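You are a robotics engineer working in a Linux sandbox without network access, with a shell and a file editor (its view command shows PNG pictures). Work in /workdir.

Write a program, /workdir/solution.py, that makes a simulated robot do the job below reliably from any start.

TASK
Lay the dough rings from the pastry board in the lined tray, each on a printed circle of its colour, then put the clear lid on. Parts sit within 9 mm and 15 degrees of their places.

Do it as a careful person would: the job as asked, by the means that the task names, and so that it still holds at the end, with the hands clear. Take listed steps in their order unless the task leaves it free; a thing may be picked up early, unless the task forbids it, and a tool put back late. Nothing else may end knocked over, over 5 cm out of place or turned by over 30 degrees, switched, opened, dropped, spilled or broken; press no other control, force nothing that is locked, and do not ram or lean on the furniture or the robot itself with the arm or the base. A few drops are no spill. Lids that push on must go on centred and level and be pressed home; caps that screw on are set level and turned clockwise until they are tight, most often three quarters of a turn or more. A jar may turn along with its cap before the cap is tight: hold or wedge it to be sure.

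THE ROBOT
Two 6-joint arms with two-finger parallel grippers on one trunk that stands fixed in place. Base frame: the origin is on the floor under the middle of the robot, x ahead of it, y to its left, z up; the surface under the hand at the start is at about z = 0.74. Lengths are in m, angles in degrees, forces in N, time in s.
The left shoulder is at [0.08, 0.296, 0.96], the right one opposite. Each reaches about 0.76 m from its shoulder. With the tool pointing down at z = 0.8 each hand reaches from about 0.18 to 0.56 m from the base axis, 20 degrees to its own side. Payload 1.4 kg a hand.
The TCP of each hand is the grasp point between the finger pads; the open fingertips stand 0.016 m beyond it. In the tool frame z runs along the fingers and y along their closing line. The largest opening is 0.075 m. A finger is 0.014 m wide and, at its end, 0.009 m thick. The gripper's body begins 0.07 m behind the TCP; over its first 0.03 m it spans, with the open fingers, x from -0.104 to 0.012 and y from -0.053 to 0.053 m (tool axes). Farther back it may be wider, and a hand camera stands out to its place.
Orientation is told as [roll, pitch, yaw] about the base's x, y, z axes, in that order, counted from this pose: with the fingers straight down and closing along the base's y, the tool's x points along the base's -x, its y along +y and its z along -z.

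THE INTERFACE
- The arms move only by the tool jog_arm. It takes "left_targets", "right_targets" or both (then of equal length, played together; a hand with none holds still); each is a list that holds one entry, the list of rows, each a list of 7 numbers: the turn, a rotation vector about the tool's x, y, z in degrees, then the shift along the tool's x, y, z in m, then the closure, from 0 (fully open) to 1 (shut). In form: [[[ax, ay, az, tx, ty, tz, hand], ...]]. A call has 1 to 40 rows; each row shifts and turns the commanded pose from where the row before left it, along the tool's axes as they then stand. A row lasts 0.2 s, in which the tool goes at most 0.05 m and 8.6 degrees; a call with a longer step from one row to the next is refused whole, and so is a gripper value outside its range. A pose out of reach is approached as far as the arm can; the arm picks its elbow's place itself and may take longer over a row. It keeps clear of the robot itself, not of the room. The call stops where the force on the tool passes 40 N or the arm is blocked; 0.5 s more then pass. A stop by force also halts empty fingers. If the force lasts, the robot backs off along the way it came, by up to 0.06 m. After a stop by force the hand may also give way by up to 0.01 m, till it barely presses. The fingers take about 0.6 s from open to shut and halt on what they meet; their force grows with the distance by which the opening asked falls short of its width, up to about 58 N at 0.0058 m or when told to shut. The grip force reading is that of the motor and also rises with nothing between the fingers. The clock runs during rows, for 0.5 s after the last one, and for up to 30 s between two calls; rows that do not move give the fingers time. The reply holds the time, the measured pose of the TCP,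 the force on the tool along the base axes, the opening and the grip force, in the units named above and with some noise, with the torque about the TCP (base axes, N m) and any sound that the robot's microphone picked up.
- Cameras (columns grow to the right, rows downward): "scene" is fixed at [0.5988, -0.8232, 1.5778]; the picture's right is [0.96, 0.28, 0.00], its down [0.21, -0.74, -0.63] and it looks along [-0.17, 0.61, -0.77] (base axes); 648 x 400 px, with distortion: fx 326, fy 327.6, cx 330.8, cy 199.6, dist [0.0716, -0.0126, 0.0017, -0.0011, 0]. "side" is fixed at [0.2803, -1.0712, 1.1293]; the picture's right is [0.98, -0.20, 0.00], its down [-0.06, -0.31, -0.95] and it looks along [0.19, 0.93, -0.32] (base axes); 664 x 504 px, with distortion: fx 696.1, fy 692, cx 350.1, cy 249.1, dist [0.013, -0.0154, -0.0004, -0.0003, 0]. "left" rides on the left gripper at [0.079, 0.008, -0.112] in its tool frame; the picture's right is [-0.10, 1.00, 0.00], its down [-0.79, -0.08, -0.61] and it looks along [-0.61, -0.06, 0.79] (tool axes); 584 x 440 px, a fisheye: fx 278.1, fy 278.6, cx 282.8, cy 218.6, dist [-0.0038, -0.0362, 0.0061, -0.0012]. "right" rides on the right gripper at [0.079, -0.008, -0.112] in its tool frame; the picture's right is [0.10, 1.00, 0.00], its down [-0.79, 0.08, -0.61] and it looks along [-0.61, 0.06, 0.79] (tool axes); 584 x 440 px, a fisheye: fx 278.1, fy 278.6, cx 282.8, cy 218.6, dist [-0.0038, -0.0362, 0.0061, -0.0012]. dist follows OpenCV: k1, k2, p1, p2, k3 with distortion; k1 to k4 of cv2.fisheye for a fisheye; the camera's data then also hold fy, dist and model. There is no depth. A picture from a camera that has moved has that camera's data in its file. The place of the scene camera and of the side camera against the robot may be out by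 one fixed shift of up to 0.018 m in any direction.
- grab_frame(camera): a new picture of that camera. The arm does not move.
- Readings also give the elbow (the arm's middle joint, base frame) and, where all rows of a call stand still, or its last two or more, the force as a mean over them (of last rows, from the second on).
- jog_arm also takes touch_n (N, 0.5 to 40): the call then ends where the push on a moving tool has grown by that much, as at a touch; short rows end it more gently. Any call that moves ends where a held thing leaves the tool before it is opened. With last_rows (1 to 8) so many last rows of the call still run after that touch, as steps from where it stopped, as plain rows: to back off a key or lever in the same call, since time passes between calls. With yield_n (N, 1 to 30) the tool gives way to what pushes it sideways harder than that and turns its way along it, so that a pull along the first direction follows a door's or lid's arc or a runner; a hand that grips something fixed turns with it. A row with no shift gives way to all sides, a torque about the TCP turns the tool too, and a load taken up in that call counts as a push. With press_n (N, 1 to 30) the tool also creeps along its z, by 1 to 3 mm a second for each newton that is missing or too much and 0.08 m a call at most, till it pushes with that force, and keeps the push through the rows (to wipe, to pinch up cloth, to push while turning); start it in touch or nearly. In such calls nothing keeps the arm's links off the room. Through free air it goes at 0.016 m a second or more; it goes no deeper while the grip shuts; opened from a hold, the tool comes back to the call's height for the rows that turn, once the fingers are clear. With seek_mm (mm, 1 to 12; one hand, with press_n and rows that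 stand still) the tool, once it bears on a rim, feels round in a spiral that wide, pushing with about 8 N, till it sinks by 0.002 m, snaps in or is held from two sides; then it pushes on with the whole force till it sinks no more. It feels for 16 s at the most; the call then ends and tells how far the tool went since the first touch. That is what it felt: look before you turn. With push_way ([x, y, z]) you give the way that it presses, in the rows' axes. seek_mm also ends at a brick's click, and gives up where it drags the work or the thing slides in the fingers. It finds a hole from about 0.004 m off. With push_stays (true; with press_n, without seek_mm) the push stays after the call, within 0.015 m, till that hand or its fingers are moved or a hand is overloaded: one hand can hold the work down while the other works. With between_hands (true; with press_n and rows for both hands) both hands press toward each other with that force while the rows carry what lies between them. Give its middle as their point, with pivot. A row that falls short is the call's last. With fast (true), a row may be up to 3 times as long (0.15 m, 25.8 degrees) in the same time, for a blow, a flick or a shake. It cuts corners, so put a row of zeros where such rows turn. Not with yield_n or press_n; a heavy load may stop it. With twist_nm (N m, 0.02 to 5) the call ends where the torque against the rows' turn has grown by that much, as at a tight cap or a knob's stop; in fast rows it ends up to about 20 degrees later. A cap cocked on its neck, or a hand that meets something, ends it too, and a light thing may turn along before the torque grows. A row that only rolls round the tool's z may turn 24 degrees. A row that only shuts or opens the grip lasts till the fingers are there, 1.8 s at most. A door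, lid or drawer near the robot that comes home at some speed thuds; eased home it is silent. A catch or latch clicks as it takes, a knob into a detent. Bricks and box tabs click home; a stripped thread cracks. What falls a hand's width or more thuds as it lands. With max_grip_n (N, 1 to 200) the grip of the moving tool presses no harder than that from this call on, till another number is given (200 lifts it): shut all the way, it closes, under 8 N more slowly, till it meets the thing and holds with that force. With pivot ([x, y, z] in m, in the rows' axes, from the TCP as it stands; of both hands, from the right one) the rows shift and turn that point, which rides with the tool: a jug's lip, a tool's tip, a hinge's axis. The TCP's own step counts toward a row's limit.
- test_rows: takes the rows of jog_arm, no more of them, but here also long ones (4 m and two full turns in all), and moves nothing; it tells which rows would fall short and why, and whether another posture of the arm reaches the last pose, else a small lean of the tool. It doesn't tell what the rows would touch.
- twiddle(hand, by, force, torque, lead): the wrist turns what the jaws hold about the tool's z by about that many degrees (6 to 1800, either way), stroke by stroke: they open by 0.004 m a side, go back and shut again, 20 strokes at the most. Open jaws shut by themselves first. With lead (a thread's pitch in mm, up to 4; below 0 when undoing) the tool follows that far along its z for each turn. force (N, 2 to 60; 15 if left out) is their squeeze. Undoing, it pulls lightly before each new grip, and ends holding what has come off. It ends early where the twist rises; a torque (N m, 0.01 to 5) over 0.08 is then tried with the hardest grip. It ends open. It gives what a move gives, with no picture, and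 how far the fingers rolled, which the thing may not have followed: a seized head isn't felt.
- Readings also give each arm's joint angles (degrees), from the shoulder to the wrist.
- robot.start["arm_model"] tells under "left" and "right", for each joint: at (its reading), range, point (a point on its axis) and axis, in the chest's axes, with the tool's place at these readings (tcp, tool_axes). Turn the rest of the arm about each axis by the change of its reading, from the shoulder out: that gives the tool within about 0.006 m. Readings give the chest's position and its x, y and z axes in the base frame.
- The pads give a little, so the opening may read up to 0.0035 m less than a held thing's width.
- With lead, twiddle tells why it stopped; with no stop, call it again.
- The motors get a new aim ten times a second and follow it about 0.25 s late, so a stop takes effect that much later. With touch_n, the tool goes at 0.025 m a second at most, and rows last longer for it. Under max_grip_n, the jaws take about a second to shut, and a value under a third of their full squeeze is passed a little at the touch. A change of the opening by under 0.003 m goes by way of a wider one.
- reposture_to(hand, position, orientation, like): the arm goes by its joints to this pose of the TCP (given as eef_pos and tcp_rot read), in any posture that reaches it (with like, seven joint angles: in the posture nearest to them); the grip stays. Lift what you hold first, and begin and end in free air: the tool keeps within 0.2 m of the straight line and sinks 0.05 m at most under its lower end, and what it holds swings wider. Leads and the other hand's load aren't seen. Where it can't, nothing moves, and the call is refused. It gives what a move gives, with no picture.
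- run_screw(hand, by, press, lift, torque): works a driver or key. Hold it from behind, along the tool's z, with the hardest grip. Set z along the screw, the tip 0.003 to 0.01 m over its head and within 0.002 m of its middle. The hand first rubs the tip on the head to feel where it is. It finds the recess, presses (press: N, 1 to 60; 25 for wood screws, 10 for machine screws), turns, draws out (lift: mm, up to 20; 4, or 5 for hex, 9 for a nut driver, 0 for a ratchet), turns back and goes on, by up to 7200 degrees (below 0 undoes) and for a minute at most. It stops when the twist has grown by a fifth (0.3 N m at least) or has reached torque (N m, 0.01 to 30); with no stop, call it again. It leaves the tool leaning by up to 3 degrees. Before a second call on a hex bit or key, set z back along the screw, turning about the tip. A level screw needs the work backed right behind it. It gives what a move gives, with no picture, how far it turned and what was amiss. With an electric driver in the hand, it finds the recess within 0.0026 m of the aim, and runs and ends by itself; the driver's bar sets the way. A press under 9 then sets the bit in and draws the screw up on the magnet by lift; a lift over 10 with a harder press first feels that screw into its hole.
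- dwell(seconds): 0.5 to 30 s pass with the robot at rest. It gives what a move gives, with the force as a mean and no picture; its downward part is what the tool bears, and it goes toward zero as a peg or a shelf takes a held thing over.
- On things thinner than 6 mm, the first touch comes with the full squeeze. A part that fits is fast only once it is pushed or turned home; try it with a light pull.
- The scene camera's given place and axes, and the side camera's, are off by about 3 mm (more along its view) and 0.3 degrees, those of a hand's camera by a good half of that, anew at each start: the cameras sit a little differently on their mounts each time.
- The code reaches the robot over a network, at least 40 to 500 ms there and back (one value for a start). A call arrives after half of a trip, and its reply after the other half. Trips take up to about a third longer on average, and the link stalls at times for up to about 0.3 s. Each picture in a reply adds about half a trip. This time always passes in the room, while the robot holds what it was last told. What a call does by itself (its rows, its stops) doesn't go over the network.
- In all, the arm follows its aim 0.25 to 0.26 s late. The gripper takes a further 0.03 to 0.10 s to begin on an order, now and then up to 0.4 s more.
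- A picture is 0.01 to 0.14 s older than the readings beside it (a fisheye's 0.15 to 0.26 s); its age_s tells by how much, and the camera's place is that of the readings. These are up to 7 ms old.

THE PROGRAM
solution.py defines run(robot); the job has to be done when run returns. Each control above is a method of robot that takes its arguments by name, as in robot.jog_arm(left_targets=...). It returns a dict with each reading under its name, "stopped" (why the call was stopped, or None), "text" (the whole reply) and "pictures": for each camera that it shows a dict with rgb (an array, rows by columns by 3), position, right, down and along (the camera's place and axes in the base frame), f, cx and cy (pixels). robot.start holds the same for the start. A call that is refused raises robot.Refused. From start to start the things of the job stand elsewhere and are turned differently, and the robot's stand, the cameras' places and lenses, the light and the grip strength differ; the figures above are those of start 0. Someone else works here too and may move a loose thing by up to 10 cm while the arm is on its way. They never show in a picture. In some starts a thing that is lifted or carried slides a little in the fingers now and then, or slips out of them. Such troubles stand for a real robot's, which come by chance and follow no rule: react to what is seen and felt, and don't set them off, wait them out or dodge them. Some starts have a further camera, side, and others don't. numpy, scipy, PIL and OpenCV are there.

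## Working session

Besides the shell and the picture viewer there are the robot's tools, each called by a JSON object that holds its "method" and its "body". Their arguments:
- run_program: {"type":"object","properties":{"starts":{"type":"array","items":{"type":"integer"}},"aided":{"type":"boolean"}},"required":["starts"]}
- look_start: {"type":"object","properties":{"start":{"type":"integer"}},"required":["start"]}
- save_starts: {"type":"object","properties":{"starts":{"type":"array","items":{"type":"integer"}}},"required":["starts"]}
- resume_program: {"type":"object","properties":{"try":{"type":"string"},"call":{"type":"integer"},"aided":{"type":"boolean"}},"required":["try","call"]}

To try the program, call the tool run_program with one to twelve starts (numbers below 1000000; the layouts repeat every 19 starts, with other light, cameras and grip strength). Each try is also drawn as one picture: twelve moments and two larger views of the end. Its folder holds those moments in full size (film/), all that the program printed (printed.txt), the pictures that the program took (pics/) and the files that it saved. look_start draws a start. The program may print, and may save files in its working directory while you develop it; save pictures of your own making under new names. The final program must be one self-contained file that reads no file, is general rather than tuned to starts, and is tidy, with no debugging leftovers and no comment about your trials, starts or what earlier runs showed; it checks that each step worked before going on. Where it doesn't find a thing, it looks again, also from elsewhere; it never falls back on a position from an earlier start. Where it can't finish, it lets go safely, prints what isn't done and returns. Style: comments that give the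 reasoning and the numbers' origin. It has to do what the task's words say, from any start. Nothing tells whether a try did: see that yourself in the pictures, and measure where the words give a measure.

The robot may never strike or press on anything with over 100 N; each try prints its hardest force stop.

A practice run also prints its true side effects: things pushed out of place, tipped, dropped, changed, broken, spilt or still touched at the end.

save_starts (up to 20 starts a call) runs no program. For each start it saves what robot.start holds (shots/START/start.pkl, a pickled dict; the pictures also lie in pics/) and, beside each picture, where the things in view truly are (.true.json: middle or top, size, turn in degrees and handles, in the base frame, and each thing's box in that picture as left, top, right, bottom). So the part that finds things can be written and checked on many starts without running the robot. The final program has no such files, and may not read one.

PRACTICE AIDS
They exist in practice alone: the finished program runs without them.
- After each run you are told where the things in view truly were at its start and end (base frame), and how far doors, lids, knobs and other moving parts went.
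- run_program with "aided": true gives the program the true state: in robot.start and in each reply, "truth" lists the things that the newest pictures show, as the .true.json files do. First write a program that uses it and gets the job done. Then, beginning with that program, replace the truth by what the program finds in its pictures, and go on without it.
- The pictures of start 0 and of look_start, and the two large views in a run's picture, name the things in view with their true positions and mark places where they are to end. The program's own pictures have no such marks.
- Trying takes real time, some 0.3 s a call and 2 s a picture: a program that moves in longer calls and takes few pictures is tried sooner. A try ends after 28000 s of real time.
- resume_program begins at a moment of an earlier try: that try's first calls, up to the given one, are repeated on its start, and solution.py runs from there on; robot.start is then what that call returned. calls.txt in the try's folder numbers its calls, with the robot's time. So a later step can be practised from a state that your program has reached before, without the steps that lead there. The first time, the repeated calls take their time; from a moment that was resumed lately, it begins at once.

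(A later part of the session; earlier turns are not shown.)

```bash
cd /workdir; cat src/e_planner.py; cat dev/wrap.py; cat dev/an14.py
```

```text
# ---------------------------------------------------------------- choosing grasps

# Beyond 46 degrees of tilt the camera would meet the table; yaws count from the arm's own direction.
TILTS = np.r_[-30:31:6, 34:47:3] * DEG
YAWS = np.arange(-72, 73, 6) * DEG
CARRY_Z = TRAY_TOP_Z + 0.04   # a carried ring clears the tray's rim by 3 cm
# With the elbow straighter than this, its friction (some 2 N m) reads as a force near the 40 N stop.
LEAST_ELBOW = STRAIGHT_ELBOW + 19 * DEG
NEARLY_SHUT = 0.005
NO_WAY = 1e3


class Grasps:
    """Every tilt and yaw with which one arm could hold a ring at one place, and what speaks against each."""

    def __init__(self, belief, arm, point, but=None):
        reach = point - column_of(arm.side)
        yaws = np.arctan2(reach[1], reach[0]) + YAWS
        self.rotations = heading(yaws, TILTS[:, None])
        tools = aim(point, self.rotations)
        self.cost = reach_cost(belief, arm, tools)
        self.cost += ((TILTS[:, None] - 12 * DEG) / (25 * DEG)) ** 2 + (YAWS / (60 * DEG)) ** 2
        self.cost += but.grudge(self.rotations) if but else 0
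        # Jaws that close across the edge on which a ring leans would flick it up.
        self.cost += 8 * (self.rotations[..., 1] @ belief.lean_at(point)) ** 2
        self.room = np.zeros(self.cost.shape)
        if (able := self.cost < NO_WAY).any():
            self.room[able], crowding = room_for_hand(belief, arm, tools[able], 2 * RING_RADIUS + 0.008, point[2], but)
            self.cost[able] += crowding
        self.by_tilt = self.cost.min(1)

    def best(self, tilt_costs):
        """The best grasp given a further cost for each tilt: its cost, tool axes and opening."""
        cost = self.cost + tilt_costs[:, None]
        index = np.unravel_index(cost.argmin(), cost.shape)
        # The room beside each finger is shared between its inner and its outer face.
        gap = np.clip((self.room[index] + 0.004) / 2, 0.003, 0.011)
        return cost[index], self.rotations[index], 2 * (RING_RADIUS + gap)


def tilt_change_cost(tilts, held_at):
    """A ring set down at another tilt than it was taken with lands on its edge; a few degrees do no harm."""
    change = np.abs(tilts - held_at)
    return np.where(change < 10 * DEG, (change / (4 * DEG)) ** 2, NO_WAY)


def reach_cost(belief, arm, tools):
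    """The joints need room for the command's lead, down there and above, and the elbow has to stay bent."""
    low, high = (belief.readings_for(arm.side, raised(tools, by)) for by in (-0.003, 0.06))
    margin = np.minimum(np.minimum(low, high) - JOINT_LOW, JOINT_HIGH - np.maximum(low, high)).min(-1)
    elbow = np.minimum(low, high)[..., 2]
    cost = 2 * ramp(margin, 8 * DEG, 0) ** 2 + 5 * ramp(elbow, LEAST_ELBOW + 16 * DEG, LEAST_ELBOW) ** 2
    cost += 3 * ramp(low[..., 0], 50 * DEG, 65 * DEG) ** 2   # across the trunk
    return np.where((margin > 1.5 * DEG) & (elbow > LEAST_ELBOW) & (low[..., 0] < 65 * DEG), cost, NO_WAY)


def way_to_draw(belief, arm, ring):
    """How an arm can draw a ring nearer that lies too far out for a grasp.
    Gives (cost, first pose, last pose, opening, the point of the tool that draws) or None.

    Rolled to one side, the camera is no longer under the hand, so the hand can lie flatter and reaches
    7 cm farther.  The lower fingertip rests in the ring's hole, 10 mm over its middle, and the hand
    straightens up as it comes in.  Wider jaws lift the gripper's body, over the tray's rim if need be.
    """
    place, column = belief.place(ring), column_of(arm.side)
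    tilts, yaws = np.arange(40, 75, 2) * DEG, np.arange(-35, 36, 5)[:, None] * DEG

    def cost_of(tools, opening):
        cost = reach_cost(belief, arm, tools) + ring.grudge(tools)
        if (able := cost < NO_WAY).any():
            cost[able] += room_for_hand(belief, arm, tools[able], opening, place[2], ring)[1]
        return cost + ramp(tools[..., 2, 2], -0.6, -0.3) ** 2   # the flatter the finger, the less it hooks

    def hand_at(point, roll, opening):
        tip = FINGERTIP - (0, np.sign(roll) * opening / 2, 0)
        tools = aim(point + 0.01 * UP, heading(np.arctan2(*(point - column)[1::-1]) + yaws, tilts, roll), tip)
        costs = cost_of(tools, opening) + (yaws / (30 * DEG)) ** 2
        return costs.min(), tools.reshape(-1, 4, 4)[costs.argmin()], roll, opening, tip

    starts = [hand_at(place, roll * DEG, opening) for roll in (-90, -55, 55, 90) for opening in (0.02, 0.05)]
    starts, ways = sorted((start for start in starts if start[0] < NO_WAY), key=lambda start: start[0])[:2], []
    for angle, length in itertools.product(np.arange(-75, 76, 15) * DEG, (0.03, 0.05, 0.07, 0.1, 0.13, 0.17)) if starts else []:
        inward = turn(2, angle) @ unit((column - place) * (1, 1, 0))
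        end = place + length * inward
        if room_at(belief, np.linspace(place, end, 8)[2:] - 0.004 * UP, place[2], ring).min() < RING_RADIUS + 0.006:
            continue
        # A stroke that leaves it still too far out counts by how far, as another can follow.
        after = min(Grasps(belief, arm, end, ring).cost.min(), 12 + 100 * max(np.linalg.norm((end - column)[:2]) - 0.64, 0))
        for _, first, roll, opening, tip in starts:
            last = hand_at(end + 0.008 * inward, roll, opening)[1]   # the ring trails by its hole's radius
            along = np.array([between(arm.side, first, last, share) for share in np.linspace(0, 1, 5)])
            ways.append((cost_of(along, opening).max() + after + 15 * length + 3 * angle**2, first, last, opening, tip))
    return min((way for way in ways if way[0] < NO_WAY), key=lambda way: way[0], default=None)


def way_to_topple(belief, arm, middle, axis):
    """How an arm can push over a ring that stands on its edge: the fingertips go along its axis,
    to the side where it falls on a free place in reach.  Gives (cost, first pose, last pose, arm)."""
    rotations = heading(np.arctan2(*(middle - column_of(arm.side))[1::-1]) + YAWS, np.arange(-30, 61, 6)[:, None] * DEG)
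    waist, ways = middle[2] - RING_RADIUS + TUBE_HEIGHT, []
    for push in (axis, -axis):
        ends = [aim(middle + along * push, rotations.reshape(-1, 3, 3), FINGERTIP) for along in (-0.04, 0.025)]
        costs = sum(reach_cost(belief, arm, tools) + room_for_hand(belief, arm, tools, NEARLY_SHUT, waist)[1] + tools[:, 2, 2] for tools in ends)
        fallen = np.r_[(middle + 0.035 * push)[:2], waist]
        after = min(Grasps(belief, arm, fallen).cost.min(), 20 + 100 * np.linalg.norm(fallen - column_of(arm.side)))
        room = min(room_at(belief, fallen, BOARD_Z + TUBE_HEIGHT), fallen[0] - belief.table_front())
        after += 300 * max(RING_RADIUS - room, 0)
        ways.append((costs.min() + after, *(tools[costs.argmin()] for tools in ends), arm))
    return min(ways, key=lambda way: way[0])


def room_at(belief, points, waist, but=None):
    """About how far each point is from the things that stand higher than a ring lying with its middle at `waist`."""
    z, room = points[..., 2], np.full(points.shape[:-1], 0.05)
    middle = points.reshape(-1, 3).mean(0)
    for ring in belief.rings:
        place = belief.place(ring)
        if ring is not but and place[2] > waist - 0.013 and np.linalg.norm(place - middle) < 0.25:
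            beside = np.linalg.norm(points[..., :2] - place[:2], axis=-1) - RING_RADIUS
            room = np.minimum(room, np.maximum(beside, z - place[2] - TUBE_HEIGHT))
    if belief.board and waist < BOARD_Z + 0.002:
        room = np.minimum(room, np.maximum(box_distance(points, belief.board), z - BOARD_Z))
    if belief.cell_colours is not None:
        outside = box_distance(points, belief.tray_box())
        off_slope = 0.5 * (z - TRAY_FLOOR_Z) - 0.87 * (outside + TRAY_WALL)   # its walls rise at 60 degrees
        room = np.minimum(room, np.max([outside, z - TRAY_TOP_Z, off_slope], 0))
    return room


def room_from_robot(points):
    """How far the nearest of each set of points is from the robot's own deck and the arms' columns."""
    beyond = np.stack([points[..., 0] - DECK_X, points[..., 2] - DECK_Z], -1)
    deck = np.linalg.norm(np.maximum(beyond, 0), axis=-1) + np.minimum(beyond.max(-1), 0)
    return np.minimum(deck, np.linalg.norm(np.abs(points[..., :2]) - COLUMN[:2], axis=-1) - COLUMN_RADIUS).min(-1)


def room_for_hand(belief, arm, tools, opening, waist, but=None):
    """The fingers' room at each tool pose, and a cost for all parts of the hand that come near something."""
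    parts = finger_points(opening).reshape(-1, 3), np.r_[BODY_POINTS, arm.mount[:3, 3] + CAMERA_CUBE]
    fingers, bulk = (carry(tools, part) for part in parts)
    finger_room = room_at(belief, fingers, waist, but).min(-1)
    bulk_room = np.minimum(room_at(belief, bulk, waist, but), bulk[..., 2] - waist + TUBE_HEIGHT).min(-1)
    hand = np.concatenate([fingers, bulk], -2)
    own_room = room_from_robot(hand)
    # The robot keeps clear of itself by its readings, which can be 2 cm from the truth, so both need room.
    as_read = forward(arm.side, belief.readings_for(arm.side, tools))[0]
    read_room = room_from_robot(carry(as_read, np.concatenate(parts)))
    # A wall may stand a hand's width beyond the outermost ring; the cameras can't tell how near.
    wall_room = belief.outermost + 0.08 - hand[..., 1].max(-1)
    cost = sum((np.maximum(wanted - room, 0) / scale) ** 2 for room, wanted, scale in (
        (finger_room, 0.008, 0.0035), (bulk_room, 0.018, 0.006), (own_room, 0.022, 0.008), (read_room, 0.022, 0.008),
        (wall_room, 0.02, 0.01)))
    return finger_room, np.where((bulk_room > 0.001) & (own_room > 0.002) & (read_room > -0.015), cost, NO_WAY)

# ================= development logging (not part of the final program)
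import pickle, time, traceback
LOG=[]; EV=[]
np.set_printoptions(precision=1,suppress=True,linewidth=220)
class Rec:
    def __init__(s,r): s._r=r; s.start=r.start; s.Refused=r.Refused; s.t=0; s.truth=r.start.get('truth'); s.n=0
    def __getattr__(s,n):
        f=getattr(s._r,n)
        def call(**k):
            r=f(**k); s.n+=1; s.t=r.get('time_s',s.t); s.last=r
            if r.get('truth'): s.truth=r['truth']
            LOG.append((n,k,r))
            if s.t>1900: raise SystemExit('time cap')
            return r
        return call
def ev(*a): EV.append(' '.join(['%3d %5.0f'%(ROB.n,ROB.t),*map(str,a)]))
def _patch():
    see,match,pick,lay,trim,follow,chk,grip,plan=Belief.see,Belief.match,Job.pick,Job.lay,Arm.trim,Arm.follow,HeldRing.find_in,Arm.grip,Job.plan
    info={}
    def match2(s,*a):
        r=match(s,*a); info['m']=(len(r),len(a[-1])); return r
    def see2(s,arm,view,wary=False):
        T0=arm.tool; old={r:s.place(r) for r in s.rings}; info['m']=None
        SNAP.append(dict(n=ROB.n,hand=arm.hand,q=arm.q.copy(),way=arm.last_way.copy(),opening=arm.opening,cam0=view.camera,grey=np.median(arm.greys,0),rings=[(r.colour,s.place(r)) for r in s.rings],clear=np.packbits(view.clear>0)))
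        used=see(s,arm,view,wary); SNAP[-1].update(cam=view.camera,tool=arm.tool,cells=s.cells(),board=s.board)
        ch=['+%d%s'%(r.colour,(s.place(r)*1000).round()) for r in s.rings if r not in old]+['-%d%s'%(r.colour,(p*1000).round()) for r,p in old.items() if r not in s.rings]+['~%d%s'%(r.colour,(s.place(r)-p)*1000) for r,p in old.items() if r in s.rings and np.linalg.norm(s.place(r)-p)>.003 and len(SNAP)>11]
        ev('  see',arm.hand[0],info['m'],len(s.rings),'T' if s.cell_colours is not None else '-',(arm.tool[:3,3]-T0[:3,3])*1000,*ch,'' if used else 'UNUSED'); return used
    def pick2(s,arm,ring,tc):
        g=Grasps(s.belief,arm,s.belief.place(ring),ring); c,R,o=g.best(tc)
        ev('PICK',arm.hand,COLOURS[ring.colour],(s.belief.place(ring)*1000).round(),'cost %.1f'%c,'yaw/tilt',round(np.arctan2(-R[0,1],R[1,1])/DEG),round(np.arctan2(-R[2,0],-R[2,2])/DEG),'open %.0f'%(o*1000)); pick(s,arm,ring,tc); ev('  held',s.held.middle*1000,'%.0f'%(s.held.tilt/DEG))
    def lay2(s,target):
        h=s.held; c,R,o,fl=min([(*Grasps(s.belief,h.arm,target()+f*UP,h.ring).best(tilt_change_cost(TILTS,h.tilt)),f) for f in FALLS],key=lambda w:w[0]+((w[3]-FALLS[0])/.004)**2)
        ev('LAY',(target()*1000).round(),fl,'cost %.1f'%c,'yaw/tilt',round(np.arctan2(-R[0,1],R[1,1])/DEG),round(np.arctan2(-R[2,0],-R[2,2])/DEG),'open %.0f'%(o*1000)); lay(s,target)
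        ev('  laid off',(s.belief.place(h.ring)-target())*1000 if h.ring in s.belief.rings else 'lost')
    def trim2(s,goal,points=(GRASP,),**k):
        m=lambda:(carry(s.tool,np.array(points))-carry(goal,np.array(points))).ravel()*1000
        a=m(); n=ROB.n; r=trim(s,goal,points,**k); ev('  trim',a,'->',m(),ROB.n-n); return r
    def follow2(s,path,free=True):
        q0=s.q.copy(); follow(s,path,free)
        if not len(path): return
        bl=s.belief.state[s.belief.part(s.side)][BACKLASH]
        MOVES.append(dict(n=ROB.n,hand=s.hand,q0=q0,q=s.q.copy(),goal=path[-1],cmd=inverse(s.side,s.command),miss=s.q+bl*s.last_way-path[-1],free=free,rows=len(path),way=s.last_way.copy()))
    def chk2(s,view):
        h=s; m=h.middle.copy(); T=h.arm.tool; c=view.clear; view.clear=np.ones_like(c); f=view.fit_ring(h.ring.colour,carry(T,m),T[:3,:3]@h.axis); view.clear=c
        chk(s,view); ev('  inhand',(carry(np.linalg.inv(T),f[0])*1000,round(f[1],2)) if f else None,'->',h.middle*1000)
    def grip2(s,*a,**k):
        grip(s,*a,**k); ev('  grip',s.opening,ROB.last[s.hand+'_grip_force'],'at',carry(s.tool,GRASP)*1000)
    def plan2(s,rings):
        t=time.process_time(); r=plan(s,rings); ev('plan',len(rings),'%.1fs'%(time.process_time()-t),r and '%.1f'%r[0]); return r
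    Belief.see,Belief.match,Job.pick,Job.lay,Arm.trim,Arm.follow,HeldRing.find_in,Arm.grip,Job.plan=see2,match2,pick2,lay2,trim2,follow2,chk2,grip2,plan2
SNAP=[]; MOVES=[]
_run=run
def run(robot):
    global ROB
    ROB=Rec(robot); _patch()
    try: _run(ROB)
    except SystemExit as e: print('dev stop:',e)
    except Exception: EV.append(traceback.format_exc()); print(traceback.format_exc()[-1500:])
    finally:
        if ROB.truth:
            r=robot.grab_frame(camera='scene'); LOG.append(('grab_frame',{},r)); T=r['truth']; t=[t for t in T if 'tray' in t['name']][0]; t0=([t for t in robot.start.get('truth') or [] if 'tray' in t['name']]+[t])[0]
            C=carry(pose(turn(2,(t['yaw']+90)*DEG),(*t['centre'][:2],.752)),np.c_[CELLS*CELL_PITCH,np.zeros(15)]); o=[]
            for g in T:
                if 'ring' in g['name']:
                    c=COLOURS.index(g['name'].split()[0]); d=(np.array(g['centre'])-C[(2-c)*5:(3-c)*5])*1000; k=np.linalg.norm(d,axis=1).argmin(); o.append(((2-c)*5+k,np.linalg.norm(d[k]),d[k].round().astype(int)))
            o.sort(key=lambda a:a[0]); ev('TRUE',*[f'{k}:{d}' for k,_,d in o]); print('TRUE n',len(o),'worst %.1f'%max(a[1] for a in o),'mean %.1f'%np.mean([a[1] for a in o]),'tray',((np.array(t['centre'])-t0['centre'])*1000)[:2])
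        open('events.txt','w').write('\n'.join(EV)+'\n')
        for n,k,r in LOG:
            for p in r.get('pictures',{}).values(): p['rgb']=cv2.imencode('.png',p['rgb'])[1]
        pickle.dump(dict(start=robot.start,log=LOG,snap=SNAP,moves=MOVES),open('log.pkl','wb'))
_fl=View.fit_lid
def _fl2(s,lid,doubt):
    r,n=_fl(s,lid,doubt); ev('  fitlid',n,*((r[:3,3]*1000,Rotation.from_matrix(r[:3,:3]).as_rotvec()/DEG,'change',difference(lid,r)[1]*1000,difference(lid,r)[0]/DEG) if r is not None else ('none',))); return r,n
View.fit_lid=_fl2
_dn=Job.draw_nearer
def _dn2(s,arm,ring,a,b,op,tip):
    ev('DRAW',arm.hand,s.belief.place(ring)*1000,'to',carry(b,tip)*1000,op,Rotation.from_matrix(a[:3,:3]).as_euler('ZYZ',degrees=True),Rotation.from_matrix(b[:3,:3]).as_euler('ZYZ',degrees=True),s.belief.readings_for(arm.side,a)/DEG)
    _dn(s,arm,ring,a,b,op,tip); ev('  drawn',s.belief.place(ring)*1000 if ring in s.belief.rings else 'lost')
Job.draw_nearer=_dn2
def attempt(action,*a):
    try: action(*a); return True
    except Setback as e: ev('SETBACK',e); print('%.0f'%ROB.t,'Setback:',str(e)[:110]); return False
_ls=Job.lid_sits
def _ls2(s,lid):
    r=_ls(s,lid); a,b=difference(s.lid_seat(lid),lid); ev('LIDSITS',r,b*1000,a/DEG); return r
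Job.lid_sits=_ls2
_sv=Job.survey
def _sv2(s): ev('SURVEY'); _sv(s); ev('  board',s.belief.board,'tray',s.belief.state[TRAY]*1000)
Job.survey=_sv2
_fl3=Job.find_lid
def _fl4(s):
    if not s.lid_tries and s.lid_at is None: ev('OFFS',*[(lambda d:(d[np.linalg.norm(d,axis=1).argmin()]*1000).round().astype(int))(s.belief.place(r)-s.belief.cells()-TUBE_HEIGHT*UP) for r in s.belief.rings])
    return _fl3(s)
Job.find_lid=_fl4
_tp=Job.topple
def _tp2(s):
    ev('TOPPLE',s.belief.standing[0]*1000,s.belief.standing[1]); _tp(s)
Job.topple=_tp2
import glob,re,sys,numpy as np
np.set_printoptions(precision=1,suppress=True,linewidth=200)
R=[]
for f in sorted(sum((glob.glob(f'/workdir/runs/{p}_*/events.txt') for p in sys.argv[1:]),[])):
    T=open(f).read().split('\n')
    for i,l in enumerate(T):
        m=re.search(r'held \[(.*?)\] (-?\d+)',l)
        if not m: continue
        h=np.array(m[1].split(),float); g=re.search(r'grip ([\d.]+) ([\d.]+)',T[i-1]); slip=False; ih=[np.nan]*3
        pk=[x for x in T[max(i-8,0):i] if 'PICK' in x][-1]
        for l2 in T[i+1:i+10]:
            if 'PICK' in l2 or ' grip ' in l2: break
            if 'left the tool' in l2 or 'slipped out' in l2: slip=True
            k=re.search(r'inhand .*-> \[(.*?)\]',l2)
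            if k and np.isnan(ih[0]): ih=np.array(k[1].split(),float)
        R.append((h[0],h[2],float(m[2]),float(g[1])*1000,float(g[2]),ih[0],ih[2],slip,'left' in pk,['plain','cocoa','pandan'].index(pk.split()[4])))
        if slip: print(f.split('/')[3],np.array(R[-1]))
R=np.array(R); print(len(R),R[:,7].sum()); print('mean',np.nanmean(R,0),'sd',np.nanstd(R,0))
for a,b in ((-20,-2),(-2,0),(0,2),(2,4),(4,5.5),(5.5,7),(7,20)):
    k=(R[:,0]>=a)&(R[:,0]<b); print(a,b,k.sum(),'slips',R[k,7].sum(),'tilt %.0f'%R[k,2].mean(),'open %.1f'%R[k,3].mean(),'inhand',np.nanmean(R[k,5:7],0),'z %.1f'%R[k,1].mean())
for arm in (0,1):
  for a,b in ((-40,10),(10,25),(25,36),(36,60)):
    k=(R[:,2]>=a)&(R[:,2]<b)&(R[:,8]==arm); print('RL'[arm],'tilt',a,b,k.sum(),R[k,:2].mean(0),R[k,:2].std(0),np.nanmean(R[k,5:7],0),R[k,7].sum())
```

```bash
cd /workdir; cat src/c_belief.py
```

```text
# ---------------------------------------------------------------- what is known

# An arm's errors, six numbers each: joint offsets; sag per metre of the hand's lever; backlash;
# a wobble that changes as the joints move; the arm's seat and the camera's seat (shift, turn).
OFFSET, SAG, BACKLASH, WOBBLE, SEAT, MOUNT = (slice(6 * k, 6 * k + 6) for k in range(6))
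WOBBLE_SIZE = np.array([0.06, 0.08, 0.08, 0.1, 0.1, 0.1]) * DEG
ERROR_MEAN = np.r_[np.zeros(6), np.array([0, 1.8, 0, 2, 2, 0]) * DEG,
                   np.array([-0.14, -0.06, -0.03, -0.06, -0.11, -0.1]) * DEG, np.zeros(18)]
ERROR_SIZE = np.r_[np.full(6, 2.5 * DEG), np.array([0, 1.5, 1.5, 3, 3, 0]) * DEG, np.full(6, 0.05 * DEG), WOBBLE_SIZE,
                   0.012, 0.012, 0.008, np.full(3, 0.8 * DEG), np.full(3, 0.001), np.full(3, 0.2 * DEG)]
TRAY = slice(72, 77)   # x, y, yaw and the circles' two pitches follow both arms' errors in the filter's state


class Ring:
    """A ring that has been seen; its place is kept by the Belief."""

    def __init__(self, colour):
        self.colour = colour
        self.failures = 0     # tries with it that went wrong
        self.layings = 0      # times that it was set down on a circle
        self.tried = []       # the tool's axes in tries with it since the last that worked

    def grudge(self, rotations):
        """A cost for holding the hand within 30 degrees of a way that has just failed."""
        cosines = [((rotations[..., :3, :3] * way).sum((-2, -1)) - 1) / 2 for way in self.tried]
        return sum(3 * ramp(cosine, np.cos(30 * DEG), 1) for cosine in cosines)


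class Belief:
    """An extended Kalman filter over the arms' errors, the tray's pose and the rings' places."""

    def __init__(self):
        self.state = np.r_[ERROR_MEAN, ERROR_MEAN, 0, 0, 0, CELL_PITCH]
        self.spread = np.diag(np.r_[ERROR_SIZE, ERROR_SIZE, 0, 0, 0, 0.0003, 0.0003] ** 2)
        self.rings = []
        self.in_sight = []         # what the last picture showed of them
        self.cell_colours = None   # None while the tray's place is unknown
        self.row_orders = list(itertools.permutations(range(3)))   # the orders that the rows' colours may have
        self.sightings = []        # circles and rings seen while the tray is sought
        self.tray_hint = None      # where circles were last seen
        self.lost_at = None        # where a ring last went missing
        self.missing = {}          # by colour, the last ring to go missing; it keeps its record when it turns up
        self.standing = None       # middle and axis of a missing ring that has rolled and stayed on its edge
        self.board = None
        self.outermost = COLUMN[1]   # how far to the left rings have lain
        x, y = np.meshgrid(np.arange(0.16, 0.9, 0.004), np.arange(-0.6, 0.7, 0.004))
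        self.table_grid = np.stack([x, y, np.full_like(x, BOARD_Z)], -1)
        self.wood = np.zeros(x.shape)

    # -- arms

    @staticmethod
    def part(side):
        return slice(0, 36) if side > 0 else slice(36, 72)

    def joint_errors(self, side, q, last_way):
        """True less read joint angles, and the hand's lever about each joint."""
        errors = self.state[self.part(side)]
        tool, points, axes = forward(side, q)
        lever = -np.cross(axes, carry(tool, (-0.04, 0, -0.09)) - points)[:, 2]
        return errors[OFFSET] + errors[SAG] * lever + errors[BACKLASH] * last_way + errors[WOBBLE], lever

    def seat(self, side):
        column = pose(np.eye(3), column_of(side))
        return column @ small_pose(self.state[self.part(side)][SEAT]) @ np.linalg.inv(column)

    def tool(self, side, q, last_way):
        """Where the tool truly is at the readings q."""
        return self.seat(side) @ forward(side, q + self.joint_errors(side, q, last_way)[0])[0]

    def readings_for(self, side, tool):
        """The joint readings, backlash aside, at which the tool is truly at this pose (or these like poses)."""
        true = inverse(side, np.linalg.inv(self.seat(side)) @ tool)
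        q = np.median(true.reshape(-1, 6), 0) - self.state[self.part(side)][OFFSET]
        return true - self.joint_errors(side, q, 0)[0]

    def mount(self, arm):
        return arm.mount @ small_pose(self.state[self.part(arm.side)][MOUNT])

    def camera(self, arm):
        return self.tool(arm.side, arm.q, arm.last_way) @ self.mount(arm)

    def camera_motions(self, arm):
        """How the camera turns and shifts (about the base's origin) with each of the arm's errors."""
        errors, lever = self.joint_errors(arm.side, arm.q, arm.last_way)
        _, points, axes = forward(arm.side, arm.q + errors)
        seat, camera = self.seat(arm.side), self.camera(arm)
        axes = axes @ seat[:3, :3].T
        joints = np.c_[axes, np.cross(carry(seat, points), axes)]

        def free(own_axes, about):
            return np.r_[np.c_[np.zeros((3, 3)), own_axes], np.c_[own_axes, np.cross(about, own_axes)]]

        return np.r_[joints, joints * lever[:, None], joints * arm.last_way[:, None], joints,
                     free(np.eye(3), column_of(arm.side)), free(camera[:3, :3].T, camera[:3, 3])]

    def arm_moved(self, side, travel):
        """The wobble forgets its value over some 8 degrees of a joint's travel."""
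        index = np.arange(len(self.state))[self.part(side)][WOBBLE]
        keep = np.exp(-(travel + 0.1 * DEG) / (8 * DEG))
        self.state[index] *= keep
        self.spread[index] *= keep[:, None]
        self.spread[:, index] *= keep
        self.spread[index, index] += (1 - keep**2) * WOBBLE_SIZE**2

    # -- things

    def slot(self, ring):
        return TRAY.stop + 3 * self.rings.index(ring) + np.arange(3)

    def place(self, ring):
        return self.state[self.slot(ring)]

    def loosen(self, index, by):
        self.spread[index, index] += np.square(by)

    def add(self, ring, place, doubt):
        self.rings.append(ring)
        self.state = np.r_[self.state, place]
        self.spread = np.pad(self.spread, (0, 3))
        self.loosen(self.slot(ring), doubt)
        self.outermost = max(self.outermost, place[1])

    def forget(self, ring):
        keep = np.delete(np.arange(len(self.state)), self.slot(ring))
        self.state, self.spread = self.state[keep], self.spread[np.ix_(keep, keep)]
        self.rings.remove(ring)

    def forget_rings_in_tray(self):
        for ring in [ring for ring in self.rings if box_distance(self.place(ring), self.tray_box()) < 0.003]:
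            self.forget(ring)

    def tray_may_have_moved(self, by):
        """The light tray slides when a finger meets its wall, and takes the rings in it along."""
        if self.cell_colours is None:
            return
        motions = np.zeros((len(self.state), 3))
        motions[TRAY][:3] = np.eye(3)
        for ring in self.rings:
            if box_distance(place := self.place(ring), self.tray_box()) < 0:
                motions[self.slot(ring)] = np.c_[np.eye(3)[:, :2], np.cross(UP, place - self.cells().mean(0))]
        motions *= by, by, by / 0.25
        self.spread = self.spread + motions @ motions.T

    def hand_was_at(self, point):
        """Fingers may have nudged what lies near them."""
        for ring in self.rings:
            if np.linalg.norm(self.place(ring) - point) < 0.095:
                self.loosen(self.slot(ring), (0.0015, 0.0015, 0.0002))
        if box_distance(point, self.tray_box()) < 0.04:
            self.tray_may_have_moved(0.001)

    def cells(self):
        x, y, yaw, *pitch = self.state[TRAY]
        return carry(pose(turn(2, yaw), (x, y, TRAY_FLOOR_Z)), np.c_[CELLS * pitch, np.zeros(len(CELLS))])

    def tray_box(self):
        return self.state[TRAY][:2], self.state[TRAY][2], TRAY_HALF

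    def table_front(self):
        """The table reaches at least as near as the tray's near end."""
        return self.state[TRAY][0] - TRAY_HALF[0]

    def level_at(self, point):
        """Height of what a ring at this place lies on, and whether it is well clear of any step.
        Up to 3 cm off the board, a ring leans on the board's edge."""
        if self.cell_colours is not None and (inside := -box_distance(point, self.tray_box())) > 0:
            return TRAY_FLOOR_Z, inside > TRAY_WALL + 0.02
        inside = -box_distance(point, self.board) if self.board else -1
        return np.interp(inside, (-0.03, 0), (TABLE_Z, BOARD_Z)), not -0.03 < inside < 0.01

    def lean_at(self, point):
        """The level direction in which a ring at this place leans off the board, 1 long for the steepest lean."""
        if not self.board:
            return np.zeros(3)
        here, *around = box_distance(point + 0.001 * np.eye(4, 3, -1), self.board)
        return unit(around - here) * np.interp(here, (-0.012, -0.004, 0.01, 0.028), (0, 1, 1, 0))

    def correct(self, rows, misses, noise):
        """The Kalman update for misses = rows @ (truth - state) + noise; gives the step and the new spread."""
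        cross = self.spread @ rows.T
        gain = np.linalg.solve(rows @ cross + np.diag(noise**2), cross.T).T
        spread = self.spread - gain @ cross.T
        return gain @ misses, (spread + spread.T) / 2

    def rest_rings(self):
        """Rings on the table and on the board lie at known heights, which ties down the plane."""
        for ring in self.rings:
            place, z = self.place(ring), self.slot(ring)[2]
            level, flat = self.level_at(place)
            miss, noise = level + TUBE_HEIGHT - place[2], 0.0007 if flat else 0.0012
            if level != TRAY_FLOOR_Z and abs(miss) < (0.002 if flat else 0.005) + 2 * np.sqrt(self.spread[z, z]):
                step, self.spread = self.correct(np.eye(len(self.state))[[z]], np.array([miss]), np.array([noise]))
                self.state += step

    # -- pictures

    def predict(self, arm, view, marks):
        """Pixels of the marks (rings, or numbers of cells), their slopes against the state, and their noise."""
        view.camera = self.camera(arm)
        cells, motions = self.cells(), self.camera_motions(arm)
        points = np.array([self.place(m) if isinstance(m, Ring) else cells[m] for m in marks])
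        pixels = view.project(points)
        slopes = np.swapaxes(view.project(points[:, None] + 1e-6 * np.eye(3)) - pixels[:, None], 1, 2) / 1e-6
        rows = np.zeros((len(marks), 2, len(self.state)))
        plan = turn(2, self.state[TRAY][2])[:, :2]
        for row, mark, point, slope in zip(rows, marks, points, slopes):
            row[:, self.part(arm.side)] = -slope @ (np.cross(motions[:, :3], point) + motions[:, 3:]).T
            if isinstance(mark, Ring):
                row[:, self.slot(mark)] = slope
            else:
                row[:, TRAY] = slope @ np.c_[np.eye(3)[:, :2], np.cross(UP, point - cells.mean(0)), plan * CELLS[mark]]
        # A fit is good to a third of a pixel, plus a little for the shape: dough is less true than print.
        shape = np.array([0.0005 if isinstance(m, Ring) else 0.0002 for m in marks])
        noise = np.hypot(0.35, shape * view.focal[0] / np.linalg.norm(points - view.eye, axis=1))
        return pixels, rows.reshape(2 * len(marks), -1), np.repeat(noise, 2)

    def match(self, arm, view, marks, allowed, pixels):
        """Pair marks with found pixels.  The errors of one picture go together, so each likely first pair
        is tried, and the others are added one by one given those before.  Gives {mark's index: pixel's index}."""
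        if not allowed.any():
            return {}
        expected, rows, noise = self.predict(arm, view, marks)
        count = np.arange(len(marks))

        def odds(mean, spread, open_pairs):
            blocks = spread.reshape(len(marks), 2, len(marks), 2)[count, :, count] + 1e-9 * np.eye(2)
            miss = pixels - mean.reshape(-1, 1, 2)
            far = np.einsum("mpi,mij,mpj->mp", miss, np.linalg.inv(blocks), miss)
            # Against a stray find, of which there is about one in a picture of 10^5 px.
            log_odds = np.log(1e5 / (2 * np.pi)) - 0.5 * (far + np.log(np.abs(np.linalg.det(blocks)))[:, None])
            return np.where(open_pairs & (far < 20), log_odds, -np.inf)

        start = expected.ravel(), rows @ self.spread @ rows.T + np.diag(noise**2), allowed
        first = odds(*start)
        best, tried = (0, {}), set()
        for pair in zip(*np.unravel_index(np.argsort(-first, axis=None)[:60], first.shape)):
            if pair in tried:
                continue
            (mean, spread, open_pairs), table, total, pairs = start, first, 0, {}
            while table[pair] > 0:
                total, pairs[pair[0]] = total + table[pair], pair[1]
                own = slice(2 * pair[0], 2 * pair[0] + 2)
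                gain = spread[:, own] @ np.linalg.inv(spread[own, own])
                mean, spread = mean + gain @ (pixels[pair[1]] - mean[own]), spread - gain @ spread[own]
                open_pairs = open_pairs.copy()
                open_pairs[pair[0]] = open_pairs[:, pair[1]] = False
                table = odds(mean, spread, open_pairs)
                pair = np.unravel_index(table.argmax(), table.shape)
            tried.update(pairs.items())
            best = max(best, (total, pairs), key=lambda entry: entry[0])
        return best[1]

    def surprise(self, arm, view, marks, pixels):
        """The squared Mahalanobis distance of the found pixels from the expected ones."""
        if not marks:
            return 0
        expected, rows, noise = self.predict(arm, view, marks)
        miss = (pixels - expected).ravel()
        return miss @ np.linalg.solve(rows @ self.spread @ rows.T + np.diag(noise**2), miss)

    def absorb(self, arm, view, marks, pixels):
        """An iterated update, since the first errors of some degrees are too large for one linear step."""
        if not marks:
            return
        before = self.state.copy()
        for _ in range(3):
            expected, rows, noise = self.predict(arm, view, marks)
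            step, spread = self.correct(rows, (np.array(pixels) - expected).ravel() + rows @ (self.state - before), noise)
            self.state = before + step
        self.spread = spread
        view.camera = self.camera(arm)

    def find_tray(self, view, circles, rings):
        """Lay the grid of 5 by 3 cells over the circles (and the rings on them) seen in the last four pictures.
        It counts only if no grid fits nearly as well that is off by a cell or has other colours in its rows."""
        rings = [f for f in rings if not self.board or box_distance(view.on_level(f[1], BOARD_Z), self.board) > 0]
        # Each as (place in plan, colour, weight, age); a ring weighs little, as it may lie off its circle.
        new = [(view.on_level(f[1], TRAY_FLOOR_Z + lift)[:2] @ (1, 1j), f[0], weight, 0)
               for finds, lift, weight in ((circles, 0, 1), (rings, TUBE_HEIGHT, 0.2)) for f in finds]
        self.sightings = new + [(*old[:3], old[3] + 1) for old in self.sightings
                                if old[3] < 3 and all(abs(old[0] - sighting[0]) > 0.035 for sighting in new)]
        if len(new) < 5:
            return False
        points, colours, weights, _ = map(np.array, zip(*self.sightings))
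        grid = (CELLS * CELL_PITCH) @ (1, 1j)
        turned = np.exp(1j * (self.state[TRAY][2] + np.arange(-90, 90, 2) * DEG))[:, None, None] * (grid - grid[:, None])
        guesses = (points[:len(new), None, None, None] + turned).reshape(-1, 3, 5)
        in_row = np.array([ramp(np.abs(guesses - point).min(2), 0.026, 0.004) for point in points])
        scores = np.array([in_row[np.arange(len(points)), :, np.argsort(order)[colours]].sum(0) for order in self.row_orders])
        order, best = np.unravel_index(scores.argmax(), scores.shape)
        score = scores[order, best]
        scores[order, np.abs(guesses - guesses[best]).max((1, 2)) < 0.04] = 0
        if score < max(6, scores.max() + 1.2):
            return False
        self.row_orders, self.sightings = [self.row_orders[order]], []
        self.cell_colours = np.repeat(self.row_orders[0], 5)
        cell, find = np.nonzero(np.abs(guesses[best].reshape(-1, 1) - points) < 0.015)
        rows = np.c_[np.ones(len(cell)), grid[cell]] * weights[find, None]
        (middle, way), *_ = np.linalg.lstsq(rows, (points * weights)[find], rcond=None)
        self.state[TRAY][:3] = middle.real, middle.imag, np.angle(way)
        self.loosen(TRAY.start + np.arange(3), (0.01, 0.01, 0.05))
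        self.forget_rings_in_tray()   # they are entered anew, now that they can be told from their mirror images
        return True

    def expect_worse(self, arm):
        """Now and then a joint gives more than the model says, or the tray has had a push."""
        self.loosen(np.arange(len(self.state))[self.part(arm.side)][WOBBLE], 3 * WOBBLE_SIZE)
        self.tray_may_have_moved(0.003)

    def see(self, arm, view, wary=False):
        """Take in one picture: the arm's errors, the tray, rings that are new, moved or gone, and the board.
        If wary, a picture in which most finds are unexpected is left unused.  Gives whether it was used."""
        rings = view.rings([(ring.colour, self.place(ring)) for ring in self.rings])
        circles = view.circles(rings)
        finds, seen_from = rings + circles, view.camera
        pixels = view.project(np.reshape([f[1] for f in finds], (-1, 3)))
        fresh = self.cell_colours is None and self.find_tray(view, circles, rings)
        marks = list(self.rings) + ([] if self.cell_colours is None else list(range(len(CELLS))))
        kinds = [m.colour if isinstance(m, Ring) else 3 + self.cell_colours[m] for m in marks]
        allowed = np.equal.outer(kinds, [f[0] + 3 * (k >= len(rings)) for k, f in enumerate(finds)])
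        usual = self.spread.copy()
        self.expect_worse(arm)
        pairs = self.match(arm, view, marks, allowed, pixels)
        paired, paired_pixels = [marks[m] for m in pairs], pixels[list(pairs.values())]
        self.spread = usual
        if wary and self.cell_colours is not None and not fresh and len(finds) - len(pairs) >= max(3, len(pairs)):
            return False
        self.in_sight = paired
        if self.surprise(arm, view, paired, paired_pixels) > 20 + 3 * len(pairs):
            self.expect_worse(arm)
        if fresh:   # its place came from this very picture, so it says nothing about the arm
            self.loosen(TRAY.start + np.arange(3), (0.1, 0.1, 0.3))
        self.absorb(arm, view, paired, paired_pixels)

        shift = view.camera @ np.linalg.inv(seen_from)
        strays = [(k, f[0], carry(shift, f[1]), f[2]) for k, f in enumerate(finds) if k not in pairs.values()]
        stray_rings = [(*stray, pixels[k]) for k, *stray in strays if k < len(rings)]
        stray_circles = [view.on_level(point, TRAY_FLOOR_Z) for k, _, point, _ in strays if k >= len(rings)]
        unseen = {ring: self.place(ring) for k, ring in enumerate(self.rings) if k not in pairs}
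        self.sort_out_rings(arm, view, list(unseen), stray_rings)
        if self.cell_colours is not None and self.tray_has_moved(view, stray_rings, stray_circles, unseen):
            self.forget_rings_in_tray()
            self.cell_colours, self.tray_hint = None, self.cells().mean(0)
        if self.cell_colours is None and len(stray_circles) >= 5:
            self.tray_hint = np.median(stray_circles, 0)
        if len(self.rings) >= len(CELLS):
            self.standing = None
        else:
            standing = view.standing_rings([carry(shift, middle) for _, middle, _ in rings])
            self.standing = next((ring for ring in standing if not self.in_tray_wall(view, ring[0])), self.standing)
        self.map_board(view)
        return True

    def tray_has_moved(self, view, stray_rings, stray_circles, unseen):
        """It has if circles show off the grid, or rings where its rim should be, or if several laid rings are gone at once."""
        box = self.tray_box()
        off_grid = sum(np.linalg.norm(self.cells() - circle, axis=1).min() > 0.007 for circle in stray_circles)
        on_rim = sum(share > 0.6 and -0.02 < box_distance(view.on_level(point, TRAY_FLOOR_Z + TUBE_HEIGHT), box) < 0.008
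                     for _, point, share, _ in stray_rings)
        gone = sum(box_distance(place, box) < 0 and (ring not in self.rings or np.linalg.norm(self.place(ring) - place) > 0.007)
                   for ring, place in unseen.items())
        return off_grid + on_rim >= 2 or gone >= 3

    def in_tray_wall(self, view, place):
        """Whether the line of sight to a place ends on the tray's wall, whose steel mirrors the rings."""
        if self.cell_colours is None:
            return False
        at_ring, at_rim = (box_distance(point, self.tray_box()) for point in (place, view.on_level(place, TRAY_TOP_Z)))
        return at_ring > -TRAY_WALL and min(at_ring, at_rim) < 0.003

    def sort_out_rings(self, arm, view, unseen, strays):
        """Enter rings that were found where none was expected, and drop those that are plainly gone."""
        new, pixels = [], []
        for colour, point, share, pixel in strays:
            place = view.on_level(point, BOARD_Z + 0.004)
            place = view.on_level(point, self.level_at(place)[0] + TUBE_HEIGHT)
            if share < 0.55 or view.slant(place) > 62 * DEG or self.in_tray_wall(view, place):
                continue
            near = [ring for ring in self.rings if ring.colour == colour and np.linalg.norm(self.place(ring) - place) < 0.03]
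            if any(ring not in unseen for ring in near):
                continue
            ring = near[0] if near else self.missing.pop(colour, Ring(colour))
            if near:
                self.forget(ring)
                unseen.remove(ring)
            # Two rings can't overlap on one level, so one that does lies on top of the other.
            on_top = any(np.linalg.norm(self.place(other) - place) < 2 * RING_RADIUS - 0.012
                         for other in self.rings if other not in unseen)
            if on_top:
                place = view.on_level(point, place[2] + 1.5 * TUBE_HEIGHT)
            self.add(ring, place, (0.1, 0.1, 0.003 if self.level_at(place)[1] and self.board and not on_top else 0.007))
            new.append(ring)
            pixels.append(pixel)
        self.absorb(arm, view, new, pixels)
        self.in_sight += new
        for ring in unseen:
            crowded = any(np.linalg.norm(self.place(ring) - self.place(other)) < 0.03 and other.colour == ring.colour
                          for other in self.rings if other is not ring and other not in unseen)
            if crowded or view.lacks_ring(ring.colour, self.place(ring)) and view.slant(self.place(ring)) < 55 * DEG:
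                self.lost_at, self.missing[ring.colour] = self.place(ring), ring
                self.forget(ring)

    def map_board(self, view):
        """Keep a plan of where wood shows, newer pictures counting more, and box its largest patch."""
        bare = view.clear * (cv2.dilate(np.max(view.dough, 0), np.ones((5, 5))) < 0.5)
        weight = 0.5 * view.sample(bare, self.table_grid) * (view.slant(self.table_grid) < 55 * DEG)
        self.wood += weight * (view.sample(view.wood, self.table_grid) - self.wood)
        patch = cv2.morphologyEx((self.wood > 0.45).astype(np.uint8), cv2.MORPH_OPEN, np.ones((3, 3)))
        _, labels, stats, _ = cv2.connectedComponentsWithStats(patch)
        areas = stats[1:, cv2.CC_STAT_AREA]
        if len(areas) and areas.max() > 1000:   # 13 cm square, in cells of 4 mm
            middle, sides, angle = cv2.minAreaRect(self.table_grid[labels == areas.argmax() + 1][:, :2].astype(np.float32))
            self.board = np.array(middle), angle * DEG, np.array(sides) / 2
```

```bash
cd /workdir/dev; python3 an14.py 018 020 022; cat lib.py | head -60; grep -n -A9 "PICK left" ../runs/020_start125/events.txt | head -80
```

```text
018_start112 [ 1.1  9.5 24.  51.   7.6  nan  nan  1.   1.   0. ]
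018_start131 [ 9.2  8.4 32.  44.3  7.4  nan  nan  1.   1.   1. ]
018_start96 [-1.1  7.1 30.  48.7  9.7  nan  nan  1.   1.   1. ]
020_start125 [ 5.7 10.5 41.  49.7  8.1  nan  nan  1.   1.   2. ]
022_start125 [ 7.5  9.2 36.  47.7 10.2  nan  nan  1.   1.   2. ]
022_start125 [ 6.4  8.7 41.  49.3  7.6  nan  nan  1.   1.   2. ]
392 6.0
mean [ 1.3  8.7 23.5 49.8  8.5  1.9  9.6  0.   0.4  1.1] sd [ 2.3  1.4 13.1  0.8  2.1  2.4  1.8  0.1  0.5  0.8]
-20 -2 21 slips 0.0 tilt 19 open 49.9 inhand [-2.3  9.1] z 8.2
-2 0 96 slips 1.0 tilt 19 open 50.0 inhand [-0.   9.4] z 8.1
0 2 136 slips 1.0 tilt 21 open 49.7 inhand [1.7 9.7] z 8.7
2 4 98 slips 0.0 tilt 27 open 49.8 inhand [ 3.5 10. ] z 9.2
4 5.5 20 slips 0.0 tilt 32 open 49.4 inhand [5.  9.5] z 8.9
5.5 7 14 slips 2.0 tilt 39 open 49.3 inhand [6.1 9. ] z 8.8
7 20 7 slips 2.0 tilt 34 open 48.3 inhand [8.8 9.7] z 9.1
R tilt -40 10 10 [0.3 7.8] [1.4 1.9] [0.7 9. ] 0.0
R tilt 10 25 112 [0.6 9.2] [1.7 1.5] [ 1.1 10.1] 0.0
R tilt 25 36 66 [2.  8.4] [1.8 0.9] [3.3 9.9] 0.0
R tilt 36 60 31 [2.3 8.1] [1.6 1.2] [3.8 9.6] 0.0
L tilt -40 10 22 [0.3 8. ] [1.4 1.3] [0.4 8.3] 0.0
L tilt 10 25 63 [-0.1  8.6] [1.8 1.6] [0. 9.] 1.0
L tilt 25 36 55 [1.9 9. ] [2.9 1.1] [2.5 9.8] 2.0
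L tilt 36 60 33 [3.6 8.5] [2.7 0.9] [4.4 9.6] 3.0
import sys,pickle,time,glob
exec(''.join(open(f).read() for f in sorted(glob.glob('/workdir/src/[a-z]_*.py'))))
np.set_printoptions(precision=2,suppress=True,linewidth=220)
def loadrun(run):
    L=pickle.load(open(f'/workdir/runs/{run}/log.pkl','rb'))
    return L
def pic(L,n):
    while L['log'][n-1][0]!='grab_frame': n-=1
    r=L['log'][n-1][2]; p=dict(list(r['pictures'].values())[0]); p['rgb']=cv2.imdecode(p['rgb'],1); return p
def snapview(L,s,final=True):
    p=pic(L,s['n']); v=View(p,s['grey'],s['cam' if final else 'cam0']); v.clear=np.unpackbits(s['clear'])[:v.clear.size].reshape(v.clear.shape).astype(np.float32); v.rgb=p['rgb']; return v
def show(ims,name='a',per=3,scale=1):
    ims=list(ims)
    while len(ims)%per and len(ims)>per: ims.append(0*ims[0])
    m=np.vstack([np.hstack(ims[i:i+per]) for i in range(0,len(ims),per)])[...,::-1]
    cv2.imwrite(f'/workdir/view/{name}.png',cv2.resize(m,None,fx=scale,fy=scale,interpolation=cv2.INTER_AREA if scale<1 else cv2.INTER_CUBIC))
115:136   235 PICK left cocoa [595.  84. 756.] cost 1.6 yaw/tilt -22 34 open 69
116-139   246   see l (9, 9) 15 T [-1.   0.9  0.3] ~0[-3.7 -3.2  3.3]
117-141   248   see l (2, 2) 15 T [-0.9  1.  -1. ]
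118-143   251   trim [-0.8  2.4  1.1] -> [-1.3  1.1  1.1] 1
119-145   255   grip 0.05 11.1 at [598.8  85.7 759.3]
120-145   255   held [ 3.3 -0.  10.1] 35
121-145   255 LAY [ 510. -100.  752.] 0.003 cost 0.8 yaw/tilt -36 34 open 67
122-147   259   inhand (array([ 2.1, -0.8, 11.5]), np.float64(0.73)) -> [ 3.1 -0.7  9.8]
123-147   259   see l (10, 10) 14 T [ 1.4 -0.3  0.1]
124-149   261   inhand (array([ 2.4, -0. , 11.9]), np.float64(0.58)) -> [ 3.5  0.1 10.3]
--
131:153   266 PICK left plain [359. 363. 761.] cost 2.0 yaw/tilt 12 24 open 73
132-155   272   see l (3, 3) 15 T [-1.  -1.8 -1.3]
133-157   274   see l (2, 2) 15 T [-0.3 -0.3 -0.2]
134-158   276   trim [-0.6 -0.2  0.2] -> [-0.6 -0.2  0.2] 0
135-160   283   grip 0.0107 12.0 at [364.1 362.5 760.7]
136-161   285   grip 0.0731 0.1 at [364.5 361.9 761.7]
137-161   285 SETBACK the jaws closed to 0.011 m, not on a ring
138-165   291   see l (11, 11) 14 T [1.3 1.  0.4] -0[359. 364. 759.]
139-167   294   see l (10, 11) 14 T [-0.6 -0.1 -0.1]
140-169   296   see l (7, 7) 14 T [0.7 0.2 0.1]
--
145:175   304 PICK left plain [638. 428. 749.] cost 2.0 yaw/tilt 12 30 open 73
146-177   308   see l (2, 2) 14 T [-1.3 -0.2 -0.7]
147-179   311   see l (2, 2) 14 T [-0.6 -0.3  0. ]
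148-180   313   trim [ 0.5 -0.6  0.2] -> [ 0.5 -0.6  0.2] 0
149-182   316   grip 0.0499 7.2 at [640.5 427.2 750.5]
150-182   316   held [2.9 0.  8.8] 31
151-182   316 LAY [509. -35. 752.] 0.006 cost 1.5 yaw/tilt -49 30 open 59
152-184   322   inhand (array([9.2, 0.9, 4.7]), np.float64(0.44)) -> [ 5.2  0.4 11.8]
153-184   322   see l (10, 10) 13 T [ 0.9 -0.  -0.4]
154-186   325   inhand (array([11.5,  2. ,  1. ]), np.float64(0.4)) -> [ 5.2  0.4 11.8]
--
161:190   330 PICK left pandan [447. 247. 756.] cost 0.0 yaw/tilt -8 12 open 63
162-192   334   see l (6, 7) 14 T [-0.3  0.3 -0.1]
163-194   336   see l (4, 5) 15 T [-0.1 -0.1  0. ] +0[413. 396. 748.]
164-195   338   trim [ 0.9 -0.9  1.2] -> [ 0.9 -0.9  1.2] 0
165-197   342   grip 0.0484 7.3 at [449.3 245.4 759.3]
166-197   342   held [ 3.   0.  11.4] 12
167-197   342 LAY [405. 115. 757.] 0.003 cost 0.0 yaw/tilt -28 12 open 73
168-199   345   inhand (array([6.1, 0.8, 8.2]), np.float64(1.0)) -> [ 3.5  0.5 12.5]
169-199   345   see l (8, 8) 14 T [ 0.1  0.6 -0.2]
170-201   347   inhand (array([4.4, 0.8, 9.1]), np.float64(1.0)) -> [ 3.   0.7 11.5]
--
195:225   390 PICK left cocoa [446. 320. 758.] cost 0.5 yaw/tilt 3 24 open 72
196-228   399   see l (3, 3) 15 T [-0.6 -0.  -0.6]
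197-230   402   see l (1, 1) 15 T [-0.   0.1 -0.1]
198-231   403   trim [-0.8  0.1  1. ] -> [-0.8  0.1  1. ] 0
199-233   407   grip 0.0497 6.1 at [448.2 319.8 760.4]
200-233   407   held [ 3.1 -0.  10.3] 25
201-233   407 LAY [451. -99. 752.] 0.003 cost 0.3 yaw/tilt -34 24 open 64
202-235   413   inhand (array([ 2.3,  0.2, 14.6]), np.float64(0.69)) -> [ 4.   0.4 11.7]
203-235   413   see l (7, 7) 14 T [ 0.2  0.3 -0.4]
204-237   415   inhand (array([ 3.3,  0.7, 13.2]), np.float64(0.83)) -> [ 4.1  0.8 11.9]
--
211:241   420 PICK left pandan [594. 174. 756.] cost 4.5 yaw/tilt -13 43 open 73
212-243   424   see l (1, 1) 15 T [ 0.2 -0.1  0.4]
213-245   427   see l (2, 2) 15 T [-0.3  0.2 -0.4]
214-248   431   trim [ 1.4 -1.9  1.6] -> [ 0.7 -1.1  2.4] 2
215-250   435   grip 0.0497 8.6 at [597.6 171.6 759.4]
216-250   435   held [5.5 0.  8.3] 44
217-250   435 LAY [ 510. -163.  752.] 0.006 cost 3.0 yaw/tilt -46 43 open 58
218-252   440   inhand (array([8.1, 1. , 4.5]), np.float64(0.83)) -> [5.7 0.8 8.5]
219-252   440   see l (8, 8) 14 T [-0.2  0.4 -0.5]
220-254   442   inhand (array([8.4, 0.9, 4.9]), np.float64(0.71)) -> [6.  0.6 8.8]
--
227:261   451 PICK left cocoa [550. 428. 747.] cost 0.3 yaw/tilt 9 18 open 73
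228-263   458   see l (2, 2) 15 T [-0.6  0.1 -0.4]
229-265   460   see l (2, 2) 15 T [0.2 0.1 0.2]
230-268   465   trim [-2.   0.8  0.7] -> [-1.2  0.5  0.3] 2
231-270   469   grip 0.0485 12.0 at [551.2 431.  750.3]
232-270   469   held [ 2.9 -0.  11.8] 18
233-270   469 LAY [ 393. -100.  752.] 0.003 cost 0.3 yaw/tilt -20 18 open 64
234-272   475   inhand (array([ 6.3,  0.8, 22.8]), np.float64(0.38)) -> [ 2.9 -0.  11.8]
235-272   475   see l (7, 7) 14 T [-0.1  0.5 -0.7]
236-274   478   inhand (array([ 5.2,  0.7, 23.2]), np.float64(0.56)) -> [ 7.4  1.  19.1]
--
243:280   485 PICK left pandan [524. 253. 756.] cost 3.5 yaw/tilt -6 34 open 73
244-282   490   see l (1, 1) 15 T [-0.2 -0.2 -0.2]
245-284   492   see l (1, 1) 15 T [-0.1 -0.  -0.1]
```

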